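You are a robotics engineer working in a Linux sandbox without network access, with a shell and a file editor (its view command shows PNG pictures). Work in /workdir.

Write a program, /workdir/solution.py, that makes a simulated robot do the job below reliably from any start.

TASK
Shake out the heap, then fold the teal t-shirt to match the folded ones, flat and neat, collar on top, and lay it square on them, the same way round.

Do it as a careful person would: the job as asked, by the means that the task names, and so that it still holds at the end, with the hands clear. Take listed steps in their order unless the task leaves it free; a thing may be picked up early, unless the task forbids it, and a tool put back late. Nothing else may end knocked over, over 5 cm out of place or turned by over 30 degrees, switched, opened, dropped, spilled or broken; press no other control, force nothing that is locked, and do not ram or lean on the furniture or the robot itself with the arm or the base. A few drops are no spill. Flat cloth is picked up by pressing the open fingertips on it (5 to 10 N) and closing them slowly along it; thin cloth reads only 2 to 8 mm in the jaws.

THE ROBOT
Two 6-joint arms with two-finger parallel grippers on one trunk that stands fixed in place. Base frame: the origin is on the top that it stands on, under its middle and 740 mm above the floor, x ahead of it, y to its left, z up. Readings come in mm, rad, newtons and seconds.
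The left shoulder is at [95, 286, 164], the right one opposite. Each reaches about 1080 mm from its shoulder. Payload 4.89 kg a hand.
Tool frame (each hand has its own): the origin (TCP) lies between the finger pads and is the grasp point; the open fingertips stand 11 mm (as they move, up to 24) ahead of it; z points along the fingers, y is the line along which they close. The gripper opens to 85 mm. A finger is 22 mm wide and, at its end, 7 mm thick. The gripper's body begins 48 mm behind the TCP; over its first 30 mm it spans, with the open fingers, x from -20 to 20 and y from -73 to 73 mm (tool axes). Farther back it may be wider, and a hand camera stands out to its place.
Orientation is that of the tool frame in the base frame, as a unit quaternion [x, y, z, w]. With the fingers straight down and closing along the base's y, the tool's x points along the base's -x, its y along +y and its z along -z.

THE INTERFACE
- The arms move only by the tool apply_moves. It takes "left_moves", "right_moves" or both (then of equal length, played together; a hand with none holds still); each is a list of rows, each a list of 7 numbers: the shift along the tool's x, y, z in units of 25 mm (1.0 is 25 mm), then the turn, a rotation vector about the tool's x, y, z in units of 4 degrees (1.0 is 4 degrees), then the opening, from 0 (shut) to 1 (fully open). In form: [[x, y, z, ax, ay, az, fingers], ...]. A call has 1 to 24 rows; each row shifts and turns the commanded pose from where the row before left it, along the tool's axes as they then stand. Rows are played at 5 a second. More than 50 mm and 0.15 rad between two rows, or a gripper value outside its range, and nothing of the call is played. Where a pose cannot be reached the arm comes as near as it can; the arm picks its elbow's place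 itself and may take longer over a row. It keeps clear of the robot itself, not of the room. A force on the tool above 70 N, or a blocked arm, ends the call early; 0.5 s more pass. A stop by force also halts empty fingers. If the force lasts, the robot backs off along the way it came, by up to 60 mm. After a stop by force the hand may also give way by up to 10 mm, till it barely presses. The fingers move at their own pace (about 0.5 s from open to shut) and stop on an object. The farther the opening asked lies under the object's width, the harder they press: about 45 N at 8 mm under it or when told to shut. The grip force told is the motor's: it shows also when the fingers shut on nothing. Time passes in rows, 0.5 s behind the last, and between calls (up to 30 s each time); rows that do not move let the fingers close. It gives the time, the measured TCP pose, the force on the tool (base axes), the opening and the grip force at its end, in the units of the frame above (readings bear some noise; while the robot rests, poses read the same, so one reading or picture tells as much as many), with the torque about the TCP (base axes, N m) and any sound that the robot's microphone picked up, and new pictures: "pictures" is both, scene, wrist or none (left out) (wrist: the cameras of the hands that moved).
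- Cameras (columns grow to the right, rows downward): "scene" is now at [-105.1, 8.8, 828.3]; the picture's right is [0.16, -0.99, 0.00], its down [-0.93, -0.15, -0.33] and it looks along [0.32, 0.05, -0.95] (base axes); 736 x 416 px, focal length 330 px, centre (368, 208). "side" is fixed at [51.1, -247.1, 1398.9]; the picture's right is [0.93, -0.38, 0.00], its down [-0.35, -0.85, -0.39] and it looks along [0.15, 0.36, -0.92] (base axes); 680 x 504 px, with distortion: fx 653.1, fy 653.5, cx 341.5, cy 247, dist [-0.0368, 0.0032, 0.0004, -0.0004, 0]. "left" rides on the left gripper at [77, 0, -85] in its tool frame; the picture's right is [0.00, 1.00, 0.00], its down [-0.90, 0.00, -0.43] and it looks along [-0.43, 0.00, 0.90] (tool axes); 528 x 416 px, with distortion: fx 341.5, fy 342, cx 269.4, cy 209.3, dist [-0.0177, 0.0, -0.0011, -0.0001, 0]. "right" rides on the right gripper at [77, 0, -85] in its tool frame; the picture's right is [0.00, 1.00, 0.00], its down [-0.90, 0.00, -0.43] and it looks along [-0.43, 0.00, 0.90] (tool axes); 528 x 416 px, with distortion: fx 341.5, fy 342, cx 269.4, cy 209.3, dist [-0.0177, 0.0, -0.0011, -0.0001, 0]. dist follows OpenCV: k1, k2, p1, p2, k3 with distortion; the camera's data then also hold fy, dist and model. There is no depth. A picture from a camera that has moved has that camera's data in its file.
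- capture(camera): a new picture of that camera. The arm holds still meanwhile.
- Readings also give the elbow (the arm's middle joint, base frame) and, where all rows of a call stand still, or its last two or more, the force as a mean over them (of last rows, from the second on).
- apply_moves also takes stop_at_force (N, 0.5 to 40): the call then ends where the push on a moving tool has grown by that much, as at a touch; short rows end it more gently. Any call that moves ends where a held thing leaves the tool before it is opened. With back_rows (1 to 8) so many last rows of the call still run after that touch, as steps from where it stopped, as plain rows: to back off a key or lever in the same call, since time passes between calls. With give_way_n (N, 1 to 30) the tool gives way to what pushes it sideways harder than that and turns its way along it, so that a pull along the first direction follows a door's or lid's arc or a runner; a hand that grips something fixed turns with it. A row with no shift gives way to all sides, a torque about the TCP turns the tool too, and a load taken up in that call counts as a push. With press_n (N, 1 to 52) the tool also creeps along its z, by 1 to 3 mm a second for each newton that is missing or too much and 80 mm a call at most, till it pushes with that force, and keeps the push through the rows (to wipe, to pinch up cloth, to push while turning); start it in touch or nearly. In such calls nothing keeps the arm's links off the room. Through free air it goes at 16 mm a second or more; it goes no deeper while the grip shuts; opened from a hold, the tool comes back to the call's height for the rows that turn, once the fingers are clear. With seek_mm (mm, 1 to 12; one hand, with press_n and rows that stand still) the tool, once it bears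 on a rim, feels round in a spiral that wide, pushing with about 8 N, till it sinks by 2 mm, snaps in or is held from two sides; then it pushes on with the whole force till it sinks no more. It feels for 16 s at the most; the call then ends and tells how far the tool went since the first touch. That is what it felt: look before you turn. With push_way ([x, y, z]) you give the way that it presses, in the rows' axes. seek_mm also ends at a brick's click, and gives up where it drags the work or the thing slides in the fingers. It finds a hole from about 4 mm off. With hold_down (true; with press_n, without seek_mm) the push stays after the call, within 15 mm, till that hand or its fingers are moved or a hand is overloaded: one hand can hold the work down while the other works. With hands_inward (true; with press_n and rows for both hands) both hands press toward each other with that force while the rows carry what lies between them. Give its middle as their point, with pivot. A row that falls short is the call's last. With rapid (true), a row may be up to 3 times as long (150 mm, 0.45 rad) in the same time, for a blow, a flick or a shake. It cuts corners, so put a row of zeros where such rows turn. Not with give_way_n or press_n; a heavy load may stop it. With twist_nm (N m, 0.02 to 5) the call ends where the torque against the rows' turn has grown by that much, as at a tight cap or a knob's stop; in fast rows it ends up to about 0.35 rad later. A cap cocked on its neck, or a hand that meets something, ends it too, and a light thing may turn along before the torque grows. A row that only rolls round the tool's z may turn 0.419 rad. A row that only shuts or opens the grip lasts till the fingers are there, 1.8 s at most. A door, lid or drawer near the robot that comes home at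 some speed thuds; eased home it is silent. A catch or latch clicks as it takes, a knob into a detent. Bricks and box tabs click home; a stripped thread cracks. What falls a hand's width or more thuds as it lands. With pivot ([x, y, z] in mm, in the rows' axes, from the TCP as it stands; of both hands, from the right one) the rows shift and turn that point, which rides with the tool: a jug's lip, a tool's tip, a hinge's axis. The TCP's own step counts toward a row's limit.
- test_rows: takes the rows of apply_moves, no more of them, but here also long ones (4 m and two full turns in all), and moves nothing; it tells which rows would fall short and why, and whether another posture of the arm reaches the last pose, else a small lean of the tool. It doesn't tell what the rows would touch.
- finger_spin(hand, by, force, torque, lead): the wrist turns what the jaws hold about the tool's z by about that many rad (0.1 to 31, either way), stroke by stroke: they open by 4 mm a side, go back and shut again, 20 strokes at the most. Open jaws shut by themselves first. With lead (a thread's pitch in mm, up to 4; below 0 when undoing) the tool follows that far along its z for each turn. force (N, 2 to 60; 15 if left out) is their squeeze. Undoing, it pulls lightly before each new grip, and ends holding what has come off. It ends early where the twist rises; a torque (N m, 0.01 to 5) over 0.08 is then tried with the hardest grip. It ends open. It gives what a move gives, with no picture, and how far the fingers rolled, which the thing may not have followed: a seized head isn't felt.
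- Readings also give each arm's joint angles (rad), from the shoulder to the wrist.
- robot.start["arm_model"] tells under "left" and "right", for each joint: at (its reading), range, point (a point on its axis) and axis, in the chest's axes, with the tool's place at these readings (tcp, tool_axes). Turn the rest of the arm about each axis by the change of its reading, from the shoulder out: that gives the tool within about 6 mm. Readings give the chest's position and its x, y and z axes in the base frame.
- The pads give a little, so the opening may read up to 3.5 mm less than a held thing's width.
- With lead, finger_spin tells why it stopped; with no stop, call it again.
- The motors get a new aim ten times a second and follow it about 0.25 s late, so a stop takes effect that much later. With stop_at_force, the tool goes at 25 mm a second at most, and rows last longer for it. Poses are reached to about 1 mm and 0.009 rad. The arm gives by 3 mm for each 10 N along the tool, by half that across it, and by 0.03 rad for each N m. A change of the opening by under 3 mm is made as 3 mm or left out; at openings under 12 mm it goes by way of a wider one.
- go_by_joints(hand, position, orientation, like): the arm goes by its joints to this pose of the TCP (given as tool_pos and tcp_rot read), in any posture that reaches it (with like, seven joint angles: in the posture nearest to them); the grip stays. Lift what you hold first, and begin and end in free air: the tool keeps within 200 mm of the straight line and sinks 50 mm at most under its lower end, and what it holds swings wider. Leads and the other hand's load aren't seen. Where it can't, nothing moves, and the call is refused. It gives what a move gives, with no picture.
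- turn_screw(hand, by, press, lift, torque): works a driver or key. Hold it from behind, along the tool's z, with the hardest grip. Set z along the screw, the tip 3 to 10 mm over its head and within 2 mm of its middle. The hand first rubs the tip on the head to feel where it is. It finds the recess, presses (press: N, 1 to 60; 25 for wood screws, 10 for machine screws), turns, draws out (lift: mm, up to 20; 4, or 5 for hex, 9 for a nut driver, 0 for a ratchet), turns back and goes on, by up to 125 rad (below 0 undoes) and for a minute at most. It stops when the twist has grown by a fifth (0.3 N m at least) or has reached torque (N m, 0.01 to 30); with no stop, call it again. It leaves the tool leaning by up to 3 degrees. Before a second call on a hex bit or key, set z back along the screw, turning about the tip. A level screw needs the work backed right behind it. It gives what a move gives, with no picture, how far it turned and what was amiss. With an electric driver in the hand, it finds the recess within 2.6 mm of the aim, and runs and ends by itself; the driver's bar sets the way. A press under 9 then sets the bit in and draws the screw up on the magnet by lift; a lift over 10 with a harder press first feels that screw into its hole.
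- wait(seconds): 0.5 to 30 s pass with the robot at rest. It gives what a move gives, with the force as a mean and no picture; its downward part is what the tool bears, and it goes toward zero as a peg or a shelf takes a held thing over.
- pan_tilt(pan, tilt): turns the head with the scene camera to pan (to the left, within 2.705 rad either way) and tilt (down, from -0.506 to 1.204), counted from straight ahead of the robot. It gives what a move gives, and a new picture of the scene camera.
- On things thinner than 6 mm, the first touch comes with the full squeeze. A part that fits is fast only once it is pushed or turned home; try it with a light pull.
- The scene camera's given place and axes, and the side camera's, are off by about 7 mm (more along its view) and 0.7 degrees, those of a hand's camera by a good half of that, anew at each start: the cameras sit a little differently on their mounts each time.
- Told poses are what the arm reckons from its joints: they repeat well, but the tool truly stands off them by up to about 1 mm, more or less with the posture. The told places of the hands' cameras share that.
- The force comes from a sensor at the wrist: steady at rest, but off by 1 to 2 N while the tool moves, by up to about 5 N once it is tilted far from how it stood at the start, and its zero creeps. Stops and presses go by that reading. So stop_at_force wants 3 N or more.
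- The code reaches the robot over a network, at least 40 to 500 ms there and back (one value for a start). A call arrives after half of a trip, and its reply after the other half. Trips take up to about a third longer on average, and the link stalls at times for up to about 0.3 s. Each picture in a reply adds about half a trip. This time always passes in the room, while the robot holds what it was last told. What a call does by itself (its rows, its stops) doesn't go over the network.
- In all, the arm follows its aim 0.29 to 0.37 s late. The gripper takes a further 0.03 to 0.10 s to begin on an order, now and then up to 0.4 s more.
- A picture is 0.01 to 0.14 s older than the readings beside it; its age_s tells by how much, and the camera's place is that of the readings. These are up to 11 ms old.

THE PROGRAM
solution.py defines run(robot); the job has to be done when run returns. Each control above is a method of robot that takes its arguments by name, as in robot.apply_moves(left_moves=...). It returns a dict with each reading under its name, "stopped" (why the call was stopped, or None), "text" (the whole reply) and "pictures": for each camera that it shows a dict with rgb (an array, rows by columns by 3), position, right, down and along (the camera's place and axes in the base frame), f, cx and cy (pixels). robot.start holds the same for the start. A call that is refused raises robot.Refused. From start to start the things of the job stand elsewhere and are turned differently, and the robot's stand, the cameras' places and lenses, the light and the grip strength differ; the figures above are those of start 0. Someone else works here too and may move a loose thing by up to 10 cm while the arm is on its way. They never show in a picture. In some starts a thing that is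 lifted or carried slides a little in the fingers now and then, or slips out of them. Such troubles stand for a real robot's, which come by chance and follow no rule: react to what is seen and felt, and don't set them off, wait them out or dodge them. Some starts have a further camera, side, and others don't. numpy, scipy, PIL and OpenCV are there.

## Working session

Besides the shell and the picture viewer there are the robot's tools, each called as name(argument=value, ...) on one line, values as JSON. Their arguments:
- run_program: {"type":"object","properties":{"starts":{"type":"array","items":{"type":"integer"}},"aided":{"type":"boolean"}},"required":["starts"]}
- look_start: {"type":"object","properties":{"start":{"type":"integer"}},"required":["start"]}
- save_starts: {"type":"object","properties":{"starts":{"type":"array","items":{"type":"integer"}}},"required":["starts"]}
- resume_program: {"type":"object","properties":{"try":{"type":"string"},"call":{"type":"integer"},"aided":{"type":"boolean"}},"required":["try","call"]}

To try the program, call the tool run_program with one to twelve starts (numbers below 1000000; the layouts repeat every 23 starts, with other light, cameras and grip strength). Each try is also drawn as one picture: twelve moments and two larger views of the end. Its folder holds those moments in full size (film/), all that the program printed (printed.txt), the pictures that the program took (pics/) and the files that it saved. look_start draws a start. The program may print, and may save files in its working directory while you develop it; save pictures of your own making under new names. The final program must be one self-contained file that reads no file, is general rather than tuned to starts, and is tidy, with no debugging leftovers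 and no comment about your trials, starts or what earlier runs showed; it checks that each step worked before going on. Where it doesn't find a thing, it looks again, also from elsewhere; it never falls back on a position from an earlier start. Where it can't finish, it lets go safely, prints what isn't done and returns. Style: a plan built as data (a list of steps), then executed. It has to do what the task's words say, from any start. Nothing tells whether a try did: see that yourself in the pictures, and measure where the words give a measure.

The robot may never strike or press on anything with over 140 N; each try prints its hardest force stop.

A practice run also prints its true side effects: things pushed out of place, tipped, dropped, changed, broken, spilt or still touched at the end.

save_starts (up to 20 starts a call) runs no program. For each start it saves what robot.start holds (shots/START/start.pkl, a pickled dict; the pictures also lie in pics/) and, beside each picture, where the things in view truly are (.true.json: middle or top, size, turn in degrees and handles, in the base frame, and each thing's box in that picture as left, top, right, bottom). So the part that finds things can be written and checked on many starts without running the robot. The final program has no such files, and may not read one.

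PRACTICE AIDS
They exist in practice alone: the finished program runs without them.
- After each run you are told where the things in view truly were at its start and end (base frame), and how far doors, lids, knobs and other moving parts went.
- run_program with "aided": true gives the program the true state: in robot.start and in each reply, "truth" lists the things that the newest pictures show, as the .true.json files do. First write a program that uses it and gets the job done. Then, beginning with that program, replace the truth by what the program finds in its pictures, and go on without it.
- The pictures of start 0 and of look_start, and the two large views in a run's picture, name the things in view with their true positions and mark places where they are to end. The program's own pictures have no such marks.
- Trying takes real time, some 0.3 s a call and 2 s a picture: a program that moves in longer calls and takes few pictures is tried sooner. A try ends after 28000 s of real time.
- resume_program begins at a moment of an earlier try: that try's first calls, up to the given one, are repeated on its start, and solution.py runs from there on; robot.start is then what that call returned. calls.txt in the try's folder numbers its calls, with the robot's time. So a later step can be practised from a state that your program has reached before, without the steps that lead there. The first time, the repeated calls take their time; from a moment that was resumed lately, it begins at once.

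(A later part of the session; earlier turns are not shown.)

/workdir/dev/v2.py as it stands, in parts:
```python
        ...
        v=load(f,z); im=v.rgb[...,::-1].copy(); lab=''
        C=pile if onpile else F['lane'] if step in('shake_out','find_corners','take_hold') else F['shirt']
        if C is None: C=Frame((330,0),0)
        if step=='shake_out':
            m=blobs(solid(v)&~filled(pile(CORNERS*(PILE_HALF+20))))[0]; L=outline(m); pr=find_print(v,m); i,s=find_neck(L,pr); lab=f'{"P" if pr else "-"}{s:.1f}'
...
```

```bash
cd /workdir; sed -i "s/if step=='shake_out':/if step in ('shake_out','lay_flat'):/; s/C=pile if onpile else F\['lane'\] if step in('shake_out','find_corners','take_hold')/C=pile if onpile else F['lane'] if step in('shake_out','lay_flat')/" dev/v2.py; ROW=1 HALF=330 python3 dev/v2.py 10 0.58 'see<' '016_start70' '016_start73' '016_start74' '016_start75' '016_start80' '016_start81'; cat runs/016_start70/log.txt | cut -c1-210
```

```text
#1 t=3.1 real=3 cpu=1  travel<survey | l [230, 770, 308] F[-0.2, -0.3, 0.0] w85.1 | r [231, -770, 309] F[0.2, -0.6, -0.2] w85.1
#2 t=4.6 real=4 cpu=1  head_view<survey
     truth [[132.0, -111.0, 2.0], [200.0, -159.0, 5.0], [201.0, -216.0, 1.0], [152.0, -42.0, 1.0]] neck [310.0, -151.0, 9.0] open 0.18 top 88.0
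#3 t=7.4 real=7 cpu=1  travel<look<measure_pile<survey | l [362, 274, 444] F[-0.2, 0.2, 0.1] w85.1 | r [500, -470, 277] F[0.3, 0.3, 0.0] w85.1
#4 t=7.4 real=8 cpu=1 left look<measure_pile<survey
     truth [[132.0, -111.0, 2.0], [200.0, -159.0, 5.0], [201.0, -216.0, 1.0], [152.0, -42.0, 1.0]] neck [310.0, -151.0, 9.0] open 0.18 top 88.0
     choose_lane (array([ 240., -116.]), 0)
     choose_bed (array([ 234., -194.]), -35)
#5 t=40.0 real=131 cpu=32  travel<look<see<shake_out | l [500, 469, 277] F[-0.1, -0.2, 0.1] w85.1 | r [230, -86, 335] F[0.1, -0.4, 0.3] w85.1
#6 t=40.0 real=132 cpu=32 right look<see<shake_out
     truth [[132.0, -111.0, 2.0], [200.0, -159.0, 5.0], [201.0, -216.0, 1.0], [152.0, -42.0, 1.0]] neck [310.0, -151.0, 9.0] open 0.18 top 88.0
#7 t=45.0 real=148 cpu=33  travel<pinch<shake_out | l [260, -59, 44] F[0.8, -0.3, 1.4] w42.6 | r [305, -189, 45] F[-0.8, -0.2, 0.6] w42.6
#8 t=46.1 real=163 cpu=33  pinch<shake_out | l [260, -58, 9] F[1.9, -0.3, 9.1] w42.9 | r [305, -190, 8] F[-0.3, -0.6, 5.4] w42.6
#9 t=48.0 real=192 cpu=33  pinch<shake_out | l [260, -58, 10] F[-0.8, -3.7, 9.7] w2.7 | r [305, -190, 9] F[-1.0, 2.3, 6.4] w1.5
#10 t=51.3 real=234 cpu=33  hang<shake_out | l [369, -50, 517] F[0.5, -0.5, 0.6] w2.7 | r [367, -185, 518] F[-0.2, 0.1, -0.6] w1.5
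#11 t=53.6 real=250 cpu=33  hang<shake_out | l [369, -24, 517] F[0.1, -2.2, 0.9] w2.7 | r [368, -211, 518] F[-1.1, 2.2, -0.6] w1.5 STOP stopped in row 4 (right hand): the force on the tool changed by as muc
#12 t=56.9 real=278 cpu=33  hang<shake_out | l [369, -34, 517] F[0.2, -0.4, 0.4] w2.7 | r [368, -201, 518] F[-0.5, 0.4, -0.7] w1.5
     hang 94
#13 t=59.1 real=294 cpu=33  lay<shake_out | l [480, -30, 521] F[-0.1, -0.2, 0.1] w2.7 | r [480, -202, 521] F[-1.3, 0.3, 0.1] w1.5
#14 t=62.9 real=324 cpu=33  put<lay<shake_out | l [168, -28, 21] F[0.2, -0.6, 0.9] w2.7 | r [169, -204, 20] F[0.1, 0.8, 1.0] w1.5
#15 t=64.9 real=342 cpu=33  grip<put<lay<shake_out | l [169, -29, 20] F[-0.1, 0.2, 0.5] w33.4 | r [170, -203, 20] F[-0.2, -0.3, 0.7] w33.4
#16 t=66.4 real=353 cpu=33  put<lay<shake_out | l [145, -31, 86] F[-1.0, 0.2, 0.3] w33.4 | r [144, -202, 85] F[-0.7, 0.0, -0.4] w33.4
#17 t=69.2 real=360 cpu=33  travel<look<see<lay_flat | l [501, 471, 277] F[-0.3, 0.0, 0.4] w85.1 | r [259, -143, 509] F[-1.1, 0.1, 0.6] w85.1
#18 t=69.2 real=361 cpu=33 right look<see<lay_flat
     truth [[341.0, -1.0, 2.0], [393.0, -110.0, 2.0], [165.0, -192.0, 7.0], [143.0, 34.0, 5.0]] neck [181.0, -166.0, 21.0] open 0.43 top 60.0
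     find_neck [106. -83.] misfit 3.5 print False
!! lay it face down: the shoulders do not show
#19 t=73.1 real=364 cpu=34  travel<pinch<shake_out | l [404, -17, 47] F[0.7, -0.2, 0.9] w42.6 | r [419, -139, 46] F[-0.7, -0.6, 0.5] w42.2
#20 t=74.3 real=369 cpu=34  pinch<shake_out | l [406, -17, 6] F[0.8, -0.2, 2.0] w42.6 | r [420, -141, 8] F[-0.9, -0.7, 6.9] w42.6
#21 t=76.3 real=389 cpu=34  pinch<shake_out | l [405, -18, 8] F[0.5, -0.8, 4.7] w3.4 | r [421, -141, 10] F[-0.5, 1.6, 6.9] w3.4
#22 t=79.0 real=418 cpu=34  hang<shake_out | l [369, -47, 516] F[0.0, -0.2, 0.2] w3.4 | r [370, -184, 516] F[-1.0, 0.0, -1.3] w3.4
#23 t=80.5 real=431 cpu=34  hang<shake_out | l [369, -39, 516] F[0.5, -2.2, 0.5] w3.4 | r [369, -192, 517] F[-0.4, 1.9, 0.3] w3.4 STOP stopped in row 2 (right hand): the force on the tool changed by as muc
#24 t=83.8 real=459 cpu=34  hang<shake_out | l [370, -48, 516] F[0.3, -0.6, 0.4] w3.4 | r [369, -182, 517] F[-0.8, -0.2, -0.1] w3.4
     hang 76
#25 t=86.1 real=477 cpu=34  lay<shake_out | l [480, -48, 521] F[0.4, -0.3, 0.8] w3.4 | r [480, -184, 520] F[-1.4, -0.2, 0.0] w3.4
#26 t=89.8 real=513 cpu=34  put<lay<shake_out | l [168, -50, 21] F[0.5, -0.5, 1.6] w3.4 | r [171, -185, 21] F[-0.6, 0.1, 1.7] w3.4
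#27 t=91.3 real=530 cpu=34  grip<put<lay<shake_out | l [168, -50, 21] F[0.6, -0.2, 1.6] w33.4 | r [171, -185, 19] F[-0.2, -0.2, 0.3] w34.6
#28 t=93.2 real=545 cpu=34  put<lay<shake_out | l [145, -48, 85] F[-1.0, 0.4, -0.2] w33.4 | r [145, -184, 86] F[-0.2, -0.1, -0.2] w34.6
#29 t=96.0 real=548 cpu=34  travel<look<see<lay_flat | l [500, 469, 280] F[0.1, -0.2, 0.4] w85.1 | r [261, -147, 458] F[0.2, -0.1, 0.0] w84.7
#30 t=96.0 real=549 cpu=34 right look<see<lay_flat
     truth [[127.0, -43.0, 18.0], [147.0, -184.0, 22.0], [281.0, -177.0, 22.0], [316.0, -8.0, 1.0]] neck [261.0, -160.0, 1.0] open 0.32 top 66.0
     find_neck [ 145. -244.] misfit 3.8 print False
!! lay it face down: the shoulders do not show
#31 t=99.2 real=553 cpu=35  travel<pinch<shake_out | l [301, -14, 45] F[-0.2, -0.4, 0.3] w42.6 | r [277, -263, 46] F[-0.2, -0.5, 0.1] w41.4
#32 t=100.3 real=559 cpu=35  pinch<shake_out | l [305, -15, 7] F[-0.5, 0.2, 0.4] w42.6 | r [277, -262, 7] F[-0.6, 0.0, 3.9] w42.2
#33 t=102.6 real=588 cpu=35  pinch<shake_out | l [305, -16, 5] F[-2.4, -0.7, 8.0] w4.2 | r [278, -262, 9] F[-0.4, 2.0, 6.3] w4.2
#34 t=105.1 real=626 cpu=35  hang<shake_out | l [371, 0, 516] F[-0.2, -0.6, -0.1] w4.2 | r [371, -231, 517] F[-0.7, -0.7, -0.1] w3.4
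#35 t=110.2 real=664 cpu=35  hang<shake_out | l [370, 96, 519] F[0.5, -2.0, 0.4] w4.2 | r [370, -327, 519] F[-0.4, 1.8, -0.3] w3.4 STOP stopped in row 10 (right hand): the force on the tool changed by as mu
#36 t=113.5 real=693 cpu=35  hang<shake_out | l [371, 86, 519] F[0.4, -0.9, 0.2] w4.2 | r [370, -316, 519] F[-0.7, 0.2, 0.1] w3.4
     hang 211
#37 t=116.2 real=713 cpu=35  lay<shake_out | l [480, 87, 520] F[-0.2, -0.9, 0.0] w4.2 | r [480, -320, 520] F[-0.8, 0.5, 0.0] w3.4
#38 t=119.8 real=750 cpu=35  put<lay<shake_out | l [170, 13, 20] F[-0.2, 0.1, 1.7] w4.2 | r [170, -248, 20] F[-0.4, -1.3, 2.6] w3.4
#39 t=121.2 real=768 cpu=35  grip<put<lay<shake_out | l [170, 13, 19] F[-0.1, 0.3, 1.0] w33.8 | r [170, -248, 20] F[-0.3, -1.1, 0.9] w33.4
#40 t=122.6 real=782 cpu=35  put<lay<shake_out | l [146, 13, 85] F[-0.4, 0.1, -0.2] w33.8 | r [145, -246, 85] F[-0.4, -0.2, -0.2] w33.4
#41 t=125.6 real=788 cpu=36  travel<look<see<lay_flat | l [499, 469, 281] F[-0.4, -0.1, 0.0] w85.1 | r [212, -112, 529] F[-0.2, -0.3, -0.7] w85.1
#42 t=125.6 real=789 cpu=36 right look<see<lay_flat
     truth [[279.0, 77.0, 6.0], [287.0, -243.0, 2.0], [156.0, -187.0, 47.0], [188.0, 30.0, 43.0]] neck [143.0, -172.0, 17.0] open 0.38 top 59.0
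     find_neck [306. -59.] misfit 3.5 print False
!! lay it face down: the shoulders do not show
#43 t=129.2 real=792 cpu=36  travel<pinch<shake_out | l [274, 77, 44] F[-0.6, 0.0, 0.5] w42.2 | r [277, -228, 46] F[-0.7, -0.1, 0.7] w42.6
#44 t=130.3 real=795 cpu=36  pinch<shake_out | l [273, 75, 6] F[-0.4, 0.5, 0.4] w42.2 | r [278, -230, 7] F[-0.1, 0.3, 0.2] w42.6
#45 t=136.6 real=848 cpu=36  pinch<shake_out | l [273, 74, 5] F[-0.9, -1.2, 6.2] w1.9 | r [278, -229, 5] F[0.4, 1.7, 5.9] w5.3
#46 t=139.0 real=888 cpu=36  hang<shake_out | l [370, 28, 517] F[0.4, 0.1, 0.3] w1.9 | r [372, -260, 517] F[-0.8, 0.2, -0.6] w5.3
#47 t=141.4 real=909 cpu=36  hang<shake_out | l [370, 53, 518] F[0.0, -3.4, 0.4] w1.9 | r [371, -286, 518] F[-0.3, 2.9, -0.1] w5.7 STOP stopped in row 3 (right hand): the force on the tool changed by as muc
#48 t=144.6 real=929 cpu=36  hang<shake_out | l [370, 44, 518] F[0.1, -0.9, -0.1] w1.9 | r [371, -277, 518] F[-0.1, 0.5, -0.3] w5.3
     hang 169
#49 t=146.8 real=941 cpu=36  lay<shake_out | l [480, 44, 520] F[-0.2, -1.1, 0.2] w1.9 | r [481, -277, 520] F[-0.5, 0.7, -0.6] w5.3
#50 t=150.5 real=966 cpu=36  put<lay<shake_out | l [170, 16, 20] F[-0.4, 0.0, 0.7] w1.9 | r [170, -244, 20] F[0.5, -1.2, 0.7] w5.3
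#51 t=152.0 real=977 cpu=36  grip<put<lay<shake_out | l [170, 16, 21] F[-0.5, 0.1, 0.7] w33.8 | r [170, -244, 20] F[-0.4, -0.6, 1.1] w33.8
#52 t=153.5 real=989 cpu=36  put<lay<shake_out | l [146, 14, 84] F[-1.3, 0.7, 0.0] w33.8 | r [145, -246, 85] F[0.2, -1.0, 0.3] w33.8
#53 t=156.1 real=994 cpu=36  travel<look<see<lay_flat | l [502, 468, 278] F[-0.3, 0.3, 0.0] w85.1 | r [284, -139, 482] F[-0.9, 0.4, -0.5] w85.1
#54 t=156.1 real=995 cpu=36 right look<see<lay_flat
     truth [[174.0, 18.0, 10.0], [165.0, -259.0, 13.0], [301.0, -343.0, 12.0], [308.0, 76.0, 8.0]] neck [425.0, -165.0, 2.0] open 0.58 top 51.0
     find_neck [ 414. -170.] misfit 1.0 print True
     plan_shoulders (['right'], True)
#55 t=159.6 real=999 cpu=37  travel<pinch<lay_flat | l [230, 770, 310] F[0.2, 0.3, 0.3] w85.1 | r [387, -35, 47] F[0.4, -0.6, 0.7] w42.2
#56 t=160.7 real=1001 cpu=37  pinch<lay_flat | r [385, -34, 5] F[-0.1, -0.2, 0.1] w42.2
#57 t=162.9 real=1018 cpu=37  pinch<lay_flat | r [385, -33, 5] F[-1.1, -1.5, 8.0] w3.0
#58 t=166.2 real=1046 cpu=37  lay_flat | r [181, -251, 126] F[1.0, -0.4, -0.5] w3.0
#59 t=171.2 real=1081 cpu=37  travel<pinch<lay_flat | l [355, -274, 46] F[-0.2, 0.3, 0.4] w41.4
#60 t=172.2 real=1090 cpu=37  pinch<lay_flat | l [351, -275, 6] F[-0.4, 0.8, 4.5] w42.2
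#61 t=173.9 real=1109 cpu=37  pinch<lay_flat | l [351, -276, 7] F[-1.2, 1.4, 6.9] w2.3
#62 t=179.7 real=1163 cpu=37  hang<lay_flat | l [269, -69, 518] F[-0.4, -0.2, -0.2] w2.3 | r [130, -273, 520] F[-1.0, 0.4, -0.8] w3.0
#63 t=181.3 real=1176 cpu=37  hang<lay_flat | l [276, -61, 518] F[-1.1, -1.4, 0.3] w2.3 | r [124, -282, 519] F[0.6, 1.0, -0.8] w3.0 STOP stopped in row 2 (left hand): the force on the tool changed by as much
#64 t=184.6 real=1205 cpu=37  hang<lay_flat | l [270, -69, 518] F[-0.8, 0.0, 0.2] w2.3 | r [129, -274, 520] F[0.0, -0.8, -0.6] w3.0
     hang 134
#65 t=187.1 real=1222 cpu=37  lay<lay_flat | l [104, 56, 466] F[-0.8, -1.3, -0.4] w2.3 | r [-46, -158, 466] F[0.5, 0.3, -0.3] w3.0
#66 t=191.1 real=1259 cpu=37  put<lay<lay_flat | l [469, -197, 13] F[-2.2, -0.2, -0.2] w2.3 | r [319, -411, 13] F[-0.2, 1.4, 0.7] w3.0
#67 t=192.6 real=1270 cpu=37  grip<put<lay<lay_flat | l [468, -196, 13] F[-0.9, 1.2, -0.5] w34.6 | r [319, -411, 13] F[-1.0, 0.0, 0.3] w33.8
#68 t=193.9 real=1276 cpu=37  put<lay<lay_flat | l [489, -213, 79] F[-0.7, 1.5, -0.7] w34.6 | r [339, -427, 80] F[-1.0, -0.8, 0.3] w33.8
#69 t=196.8 real=1280 cpu=38  travel<look<see<check_flat | l [502, 471, 275] F[-0.1, 0.5, 0.5] w84.7 | r [196, -190, 522] F[1.1, -0.7, -0.4] w85.1
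#70 t=196.8 real=1281 cpu=38 right look<see<check_flat
     truth [[1.0, -200.0, 2.0], [170.0, 41.0, 2.0], [430.0, -96.0, 3.0], [209.0, -446.0, 8.0]] neck [414.0, -301.0, 4.0] open 0.81 top 40.0
     flatness [13.22, 458.39, 0.0, 0.57]
#71 t=202.2 real=1286 cpu=38  travel<pinch<fold_side | l [207, -418, 44] F[-1.1, 0.6, -0.2] w42.6 | r [15, -191, 47] F[-0.2, -0.8, 0.1] w42.2
#72 t=203.3 real=1292 cpu=38  pinch<fold_side | l [209, -420, 6] F[-0.8, 0.7, -0.3] w42.9 | r [17, -191, 6] F[0.1, -0.1, 0.2] w42.6
#73 t=209.7 real=1353 cpu=38  pinch<fold_side | l [208, -421, 7] F[-1.6, 0.4, 7.3] w3.4 | r [17, -190, 7] F[-0.4, 0.5, 6.2] w3.4
#74 t=212.5 real=1379 cpu=38  put<fold_side | l [322, -278, 12] F[-1.2, 0.1, 2.3] w3.4 | r [58, -141, 13] F[-1.5, -1.3, 1.0] w3.0
#75 t=218.4 real=1417 cpu=38  grip<put<fold_side | l [322, -277, 13] F[-0.3, -0.3, 3.4] w32.7 | r [58, -141, 14] F[-0.9, -0.9, 2.6] w34.6
#76 t=221.1 real=1428 cpu=38  put<fold_side | l [337, -261, 80] F[-0.5, 0.5, 0.5] w35.3 | r [74, -119, 81] F[-0.1, -0.5, 0.5] w34.6
#77 t=224.8 real=1431 cpu=38  travel<look<see<fold_side | l [500, 470, 278] F[-0.7, 0.7, 0.4] w85.1 | r [282, -188, 548] F[-0.6, -0.1, 0.6] w85.1
#78 t=224.8 real=1432 cpu=38 right look<see<fold_side
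     truth [[35.0, -166.0, 18.0], [161.0, 33.0, 2.0], [426.0, -94.0, 3.0], [325.0, -288.0, 18.0]] neck [413.0, -298.0, 4.0] open 0.63 top 43.0
#79 t=227.8 real=1435 cpu=39  travel<pinch<fold_side | l [230, 770, 309] F[-0.1, 0.4, -0.3] w85.1 | r [457, -106, 47] F[-0.5, -0.2, -0.4] w42.6
#80 t=228.9 real=1438 cpu=39  pinch<fold_side | r [455, -105, 6] F[-0.4, 0.3, -0.1] w42.6
#81 t=231.1 real=1454 cpu=39  pinch<fold_side | r [455, -105, 5] F[-2.7, -1.6, 8.0] w2.3
#82 t=233.6 real=1474 cpu=39  put<fold_side | r [339, -209, 13] F[0.4, -0.1, 0.1] w2.3
#83 t=235.0 real=1484 cpu=39  grip<put<fold_side | r [339, -209, 13] F[-0.5, -1.0, -0.2] w34.6
#84 t=236.3 real=1491 cpu=39  put<fold_side | r [321, -226, 80] F[-0.5, -0.1, -0.8] w34.6
#85 t=238.6 real=1494 cpu=39  travel<look<see<fold_side | l [500, 471, 278] F[-0.7, 1.1, -0.3] w85.1 | r [319, -201, 430] F[-0.6, -0.3, -0.6] w84.7
#86 t=238.6 real=1495 cpu=39 right look<see<fold_side
     truth [[35.0, -166.0, 18.0], [166.0, 35.0, 2.0], [319.0, -193.0, 11.0], [325.0, -288.0, 17.0]] neck [413.0, -298.0, 4.0] open 0.58 top 43.0
#87 t=242.6 real=1498 cpu=39  travel<pinch<fold_side | l [300, -57, 48] F[-0.4, 0.6, 0.5] w41.4 | r [436, -226, 46] F[-0.1, 0.1, 0.2] w42.2
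#88 t=244.5 real=1508 cpu=39  pinch<fold_side | l [296, -56, 6] F[-0.1, 0.6, 0.8] w41.4 | r [438, -227, 6] F[-1.1, -0.8, 0.4] w42.2
#89 t=246.3 real=1526 cpu=39  pinch<fold_side | l [296, -57, 4] F[-1.5, -0.5, 6.5] w2.7 | r [439, -227, 6] F[0.0, -1.3, 8.4] w4.2
#90 t=248.4 real=1552 cpu=39  put<fold_side | l [280, -70, 14] F[1.6, 0.7, 0.4] w2.3 | r [421, -241, 14] F[-0.7, -0.1, -0.1] w4.2
#91 t=249.8 real=1564 cpu=39  grip<put<fold_side | l [279, -70, 14] F[1.4, 0.5, 2.5] w35.0 | r [421, -241, 14] F[-0.1, 0.0, 0.2] w33.8
#92 t=251.9 real=1577 cpu=39  put<fold_side | l [260, -86, 81] F[0.6, 0.3, -0.2] w34.6 | r [402, -257, 81] F[-0.5, -0.1, -0.5] w33.8
#93 t=254.8 real=1579 cpu=39  travel<look<see<fold_side | l [502, 469, 278] F[0.0, 0.7, -0.1] w84.7 | r [227, -129, 455] F[-0.2, -0.8, 0.0] w85.1
#94 t=254.8 real=1580 cpu=39 right look<see<fold_side
     truth [[43.0, -165.0, 16.0], [181.0, 44.0, 2.0], [329.0, -187.0, 12.0], [335.0, -282.0, 17.0]] neck [418.0, -294.0, 16.0] open 0.56 top 42.0
#95 t=257.9 real=1583 cpu=39  travel<pinch<fold_side | l [230, 770, 310] F[-0.3, 0.6, -0.4] w84.7 | r [421, -170, 46] F[0.2, -0.4, 0.4] w42.6
#96 t=259.0 real=1587 cpu=39  pinch<fold_side | r [423, -169, 7] F[-0.6, -1.0, 1.7] w42.6
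#97 t=260.7 real=1602 cpu=39  pinch<fold_side | r [423, -169, 7] F[-0.6, -1.1, 5.8] w2.3
#98 t=262.8 real=1621 cpu=39  put<fold_side | r [405, -183, 14] F[-0.2, 0.3, 0.9] w2.3
#99 t=264.0 real=1631 cpu=39  grip<put<fold_side | r [405, -183, 15] F[-0.8, -0.6, 2.1] w35.0
#100 t=265.3 real=1639 cpu=39  put<fold_side | r [386, -201, 80] F[-0.8, -0.4, 0.0] w34.6
#101 t=268.6 real=1644 cpu=40  travel<look<see<fold_side | l [302, -97, 383] F[-0.6, 0.7, -0.2] w84.7 | r [502, -469, 278] F[-0.6, -0.5, -0.3] w85.1
#102 t=268.6 real=1645 cpu=40 left look<see<fold_side
     truth [[46.0, -168.0, 16.0], [180.0, 44.0, 2.0], [328.0, -188.0, 11.0], [341.0, -280.0, 18.0]] neck [425.0, -294.0, 7.0] open 0.56 top 42.0
#103 t=271.7 real=1647 cpu=40  travel<pinch<fold_half | l [197, 42, 46] F[-0.4, 0.3, 0.1] w42.2 | r [125, -222, 45] F[-0.1, -1.4, -0.2] w41.4
#104 t=272.9 real=1652 cpu=40  pinch<fold_half | l [199, 41, 7] F[-0.6, 0.7, 0.6] w42.2 | r [125, -222, 6] F[-0.6, -1.0, 1.6] w41.4
#105 t=279.1 real=1720 cpu=40  pinch<fold_half | l [199, 41, 4] F[-1.8, 2.1, 8.1] w3.0 | r [125, -222, 7] F[1.1, -1.3, 6.7] w4.2
#106 t=284.3 real=1775 cpu=40  put<fold_half | l [482, -256, 24] F[-1.0, 0.6, 0.2] w3.0 | r [312, -419, 22] F[-1.7, 0.7, 0.6] w3.4
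#107 t=285.6 real=1787 cpu=40  grip<put<fold_half | l [482, -255, 25] F[-0.6, 1.1, 0.4] w33.8 | r [312, -419, 22] F[-1.1, 0.4, 0.1] w33.4
#108 t=286.8 real=1798 cpu=40  put<fold_half | l [500, -275, 90] F[-0.9, 1.3, -0.5] w33.8 | r [329, -438, 91] F[-1.1, 0.1, -0.1] w33.4
#109 t=290.4 real=1806 cpu=40  travel<look<measure_pile<stack | l [503, 469, 280] F[0.2, 0.0, 0.2] w84.7 | r [331, 233, 354] F[-0.7, -0.1, 0.3] w85.1
#110 t=290.4 real=1807 cpu=40 right look<measure_pile<stack
     truth [[249.0, -380.0, 2.0], [468.0, -251.0, 27.0], [327.0, -230.0, 10.0], [355.0, -311.0, 14.0]] neck [440.0, -298.0, 5.0] open 0.24 top 66.0
#111 t=293.7 real=1811 cpu=41  travel<look<see<stack | l [500, 470, 278] F[0.0, 1.2, 0.1] w84.7 | r [377, -221, 302] F[-0.4, -0.3, -0.2] w85.1
#112 t=293.7 real=1812 cpu=41 right look<see<stack
     truth [[249.0, -380.0, 2.0], [468.0, -251.0, 27.0], [327.0, -230.0, 10.0], [355.0, -311.0, 14.0]] neck [440.0, -298.0, 5.0] open 0.24 top 66.0
#113 t=298.2 real=1822 cpu=41  travel<pinch<stack | l [350, -184, 64] F[-0.7, 1.0, 0.6] w38.0 | r [289, -330, 62] F[-0.2, -0.2, -0.2] w38.4
#114 t=299.3 real=1829 cpu=41  pinch<stack | l [348, -181, 23] F[-0.2, 0.6, 1.0] w38.0 | r [289, -330, 23] F[-0.1, -1.0, 2.5] w38.4
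#115 t=302.6 real=1877 cpu=41  pinch<stack | l [348, -182, 16] F[-1.0, 1.3, 7.0] w8.4 | r [289, -331, 17] F[-0.5, 0.3, 5.5] w4.9
#116 t=308.4 real=1992 cpu=41  stack | l [212, 211, 334] F[-0.4, 0.5, 0.5] w8.0 | r [226, 55, 331] F[-1.7, -0.2, -0.2] w4.9
#117 t=311.1 real=2019 cpu=42  stack | l [158, 304, 335] F[-0.6, 0.7, 0.2] w7.6 | r [190, 147, 335] F[-1.6, 0.4, -0.4] w4.6
#118 t=315.2 real=2068 cpu=42  put<stack | l [397, 353, 69] F[-2.1, 0.8, 0.6] w7.6 | r [429, 196, 68] F[-1.7, -0.9, 2.0] w4.6
#119 t=316.6 real=2081 cpu=42  grip<put<stack | l [396, 354, 68] F[-1.1, 0.9, 0.4] w34.6 | r [429, 196, 68] F[-1.0, -0.7, 1.2] w34.6
#120 t=317.9 real=2090 cpu=42  put<stack | l [422, 358, 134] F[-0.9, 1.4, 0.2] w34.6 | r [455, 200, 133] F[-0.9, -0.7, 0.4] w34.6
#121 t=319.2 real=2099 cpu=42  grip<let_go | l [422, 358, 134] F[-0.6, 0.9, 0.3] w42.6 | r [455, 200, 133] F[-0.2, -0.7, 0.2] w42.6
#122 t=320.2 real=2101 cpu=42  shift<let_go | l [423, 357, 150] F[-0.8, 1.0, 0.1] w42.6 | r [455, 200, 150] F[-0.7, -0.6, 0.0] w42.6
#123 t=322.7 real=2104 cpu=42  travel<clear | l [501, 470, 278] F[-0.5, 0.7, 0.0] w85.1 | r [500, -471, 279] F[-0.9, -0.1, 0.3] w85.1
!! Not done: check it on the pile
```

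View /workdir/dev/a.png

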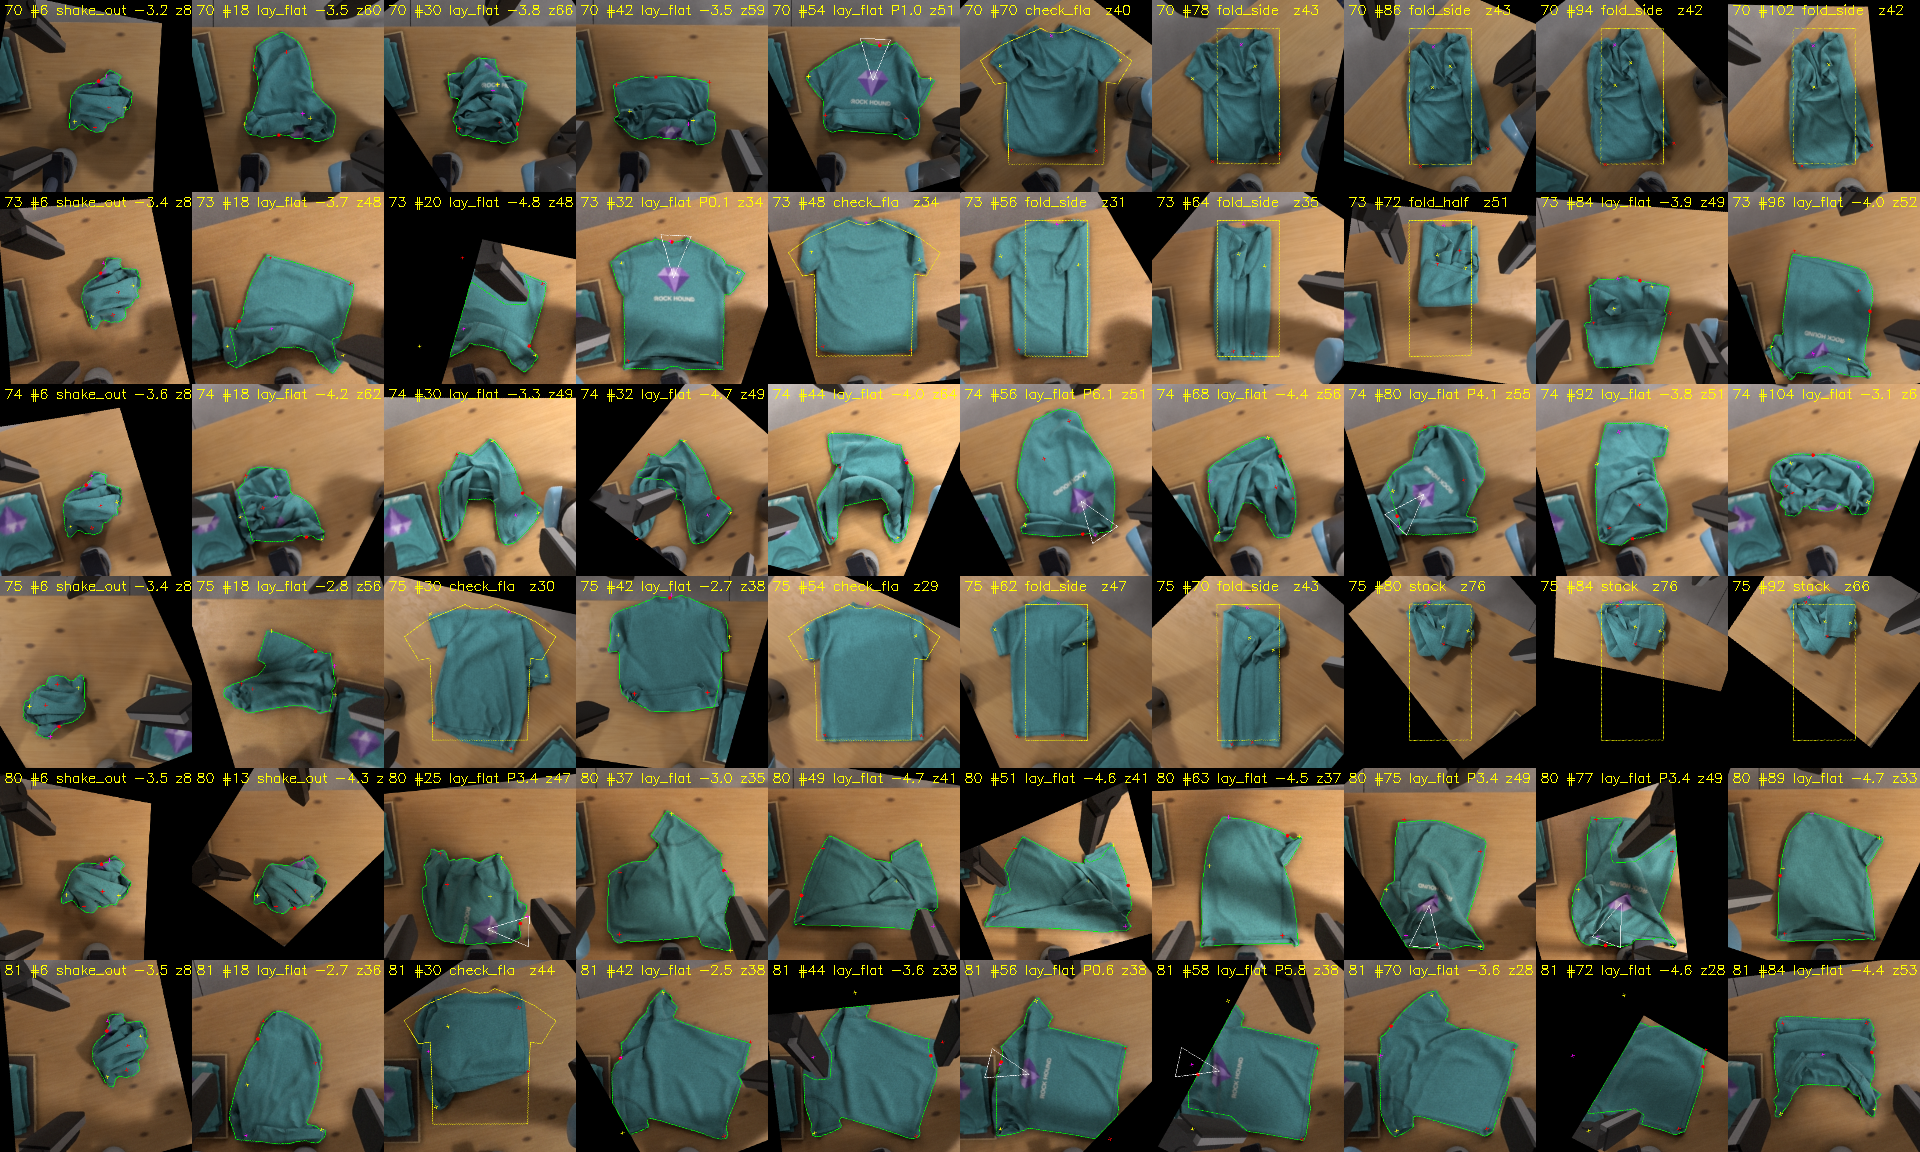

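```bash
cd /workdir; ROW=1 HALF=330 python3 dev/v2.py 10 0.58 'see<' '016_start83' '016_start85' '016_start69' '016_start71' '016_start76' '016_start78'; grep -n "fell short\|SHORT\|no room\|no place" runs/016_start71/log.txt | head -12 | cut -c1-330
```

```text
41:!! lay it face down: no room for the arms on this way
61:#44 t=122.5 real=863 cpu=38  grip<put<lay<shake_out | l [-108, 61, 33] F[-1.3, 0.1, -1.6] w34.5 | r [41, -201, 26] F[0.5, 0.0, -0.1] w34.5 SHORT left hand (row 1: the arm can't take that pose from this posture; short by 0.0 mm and 0.07 rad)
64:#47 t=128.2 real=910 cpu=38  travel<look<see<lay_flat | l [-141, 318, 800] F[1.7, 2.3, -1.6] w85.3 | r [119, -246, 200] F[0.4, -0.2, -1.1] w85.3 SHORT left hand (row 9: joint 1 at its end (1 is at the shoulder); short by 59.0 mm and 0.105 rad)
65:#48 t=129.2 real=921 cpu=38  travel<look<see<lay_flat | l [-140, 320, 801] F[1.5, 1.7, -1.3] w85.3 | r [127, -249, 208] F[0.3, -0.3, -1.1] w85.3 SHORT left hand (row 1: joint 1 at its end (1 is at the shoulder); short by 93.0 mm and 0.157 rad)
66:#49 t=130.3 real=936 cpu=38  travel<look<see<lay_flat | l [-138, 321, 803] F[1.1, 1.5, -1.3] w85.3 | r [132, -251, 214] F[0.4, -0.3, -0.8] w85.3 SHORT left hand (row 1: joint 1 at its end (1 is at the shoulder); short by 97.0 mm and 0.157 rad)
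67:#50 t=131.3 real=944 cpu=38  travel<look<see<lay_flat | l [-136, 323, 803] F[0.6, 1.9, -1.5] w85.3 | r [134, -250, 217] F[0.8, -0.4, -0.9] w85.3 SHORT left hand (row 1: joint 1 at its end (1 is at the shoulder); short by 95.0 mm and 0.157 rad)
68:#51 t=132.3 real=951 cpu=38  travel<look<see<lay_flat | l [-134, 323, 805] F[0.6, 1.7, -1.7] w85.3 | r [136, -251, 219] F[0.5, 0.0, -0.9] w85.3 SHORT left hand (row 1: joint 1 at its end (1 is at the shoulder); short by 94.0 mm and 0.157 rad)
69:#52 t=133.3 real=958 cpu=38  travel<look<see<lay_flat | l [-133, 325, 806] F[1.1, 1.3, -1.5] w85.3 | r [136, -252, 219] F[0.3, -0.4, -1.0] w85.3 SHORT left hand (row 1: joint 1 at its end (1 is at the shoulder); short by 93.0 mm and 0.157 rad)
70:#53 t=134.3 real=965 cpu=38  travel<look<see<lay_flat | l [-131, 326, 807] F[0.9, 1.1, -1.6] w85.3 | r [137, -252, 220] F[0.5, -0.1, -0.8] w85.3 SHORT left hand (row 1: joint 1 at its end (1 is at the shoulder); short by 93.0 mm and 0.14 rad)
71:#54 t=136.1 real=976 cpu=38  travel<look<see<lay_flat | l [-101, 11, 685] F[-0.1, 0.5, -2.1] w85.3 | r [282, -252, 250] F[0.3, -0.2, -0.4] w85.3 SHORT left hand (row 4: the arm would meet the robot's body; short by 5.0 mm and 0.017 rad)
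72:#55 t=137.1 real=982 cpu=38  travel<look<see<lay_flat | l [-101, 10, 685] F[0.0, 0.8, -1.8] w85.3 | r [322, -270, 261] F[0.4, -0.1, -0.2] w85.3 SHORT left hand (row 1: the arm would meet the robot's body; short by 93.0 mm and 0.297 rad)
73:#56 t=138.2 real=989 cpu=38  travel<look<see<lay_flat | l [-101, 10, 685] F[-0.3, 1.0, -2.2] w85.3 | r [343, -280, 262] F[0.0, -0.1, -0.3] w85.3 SHORT left hand (row 1: the arm would meet the robot's body; short by 41.0 mm and 0.297 rad)
```

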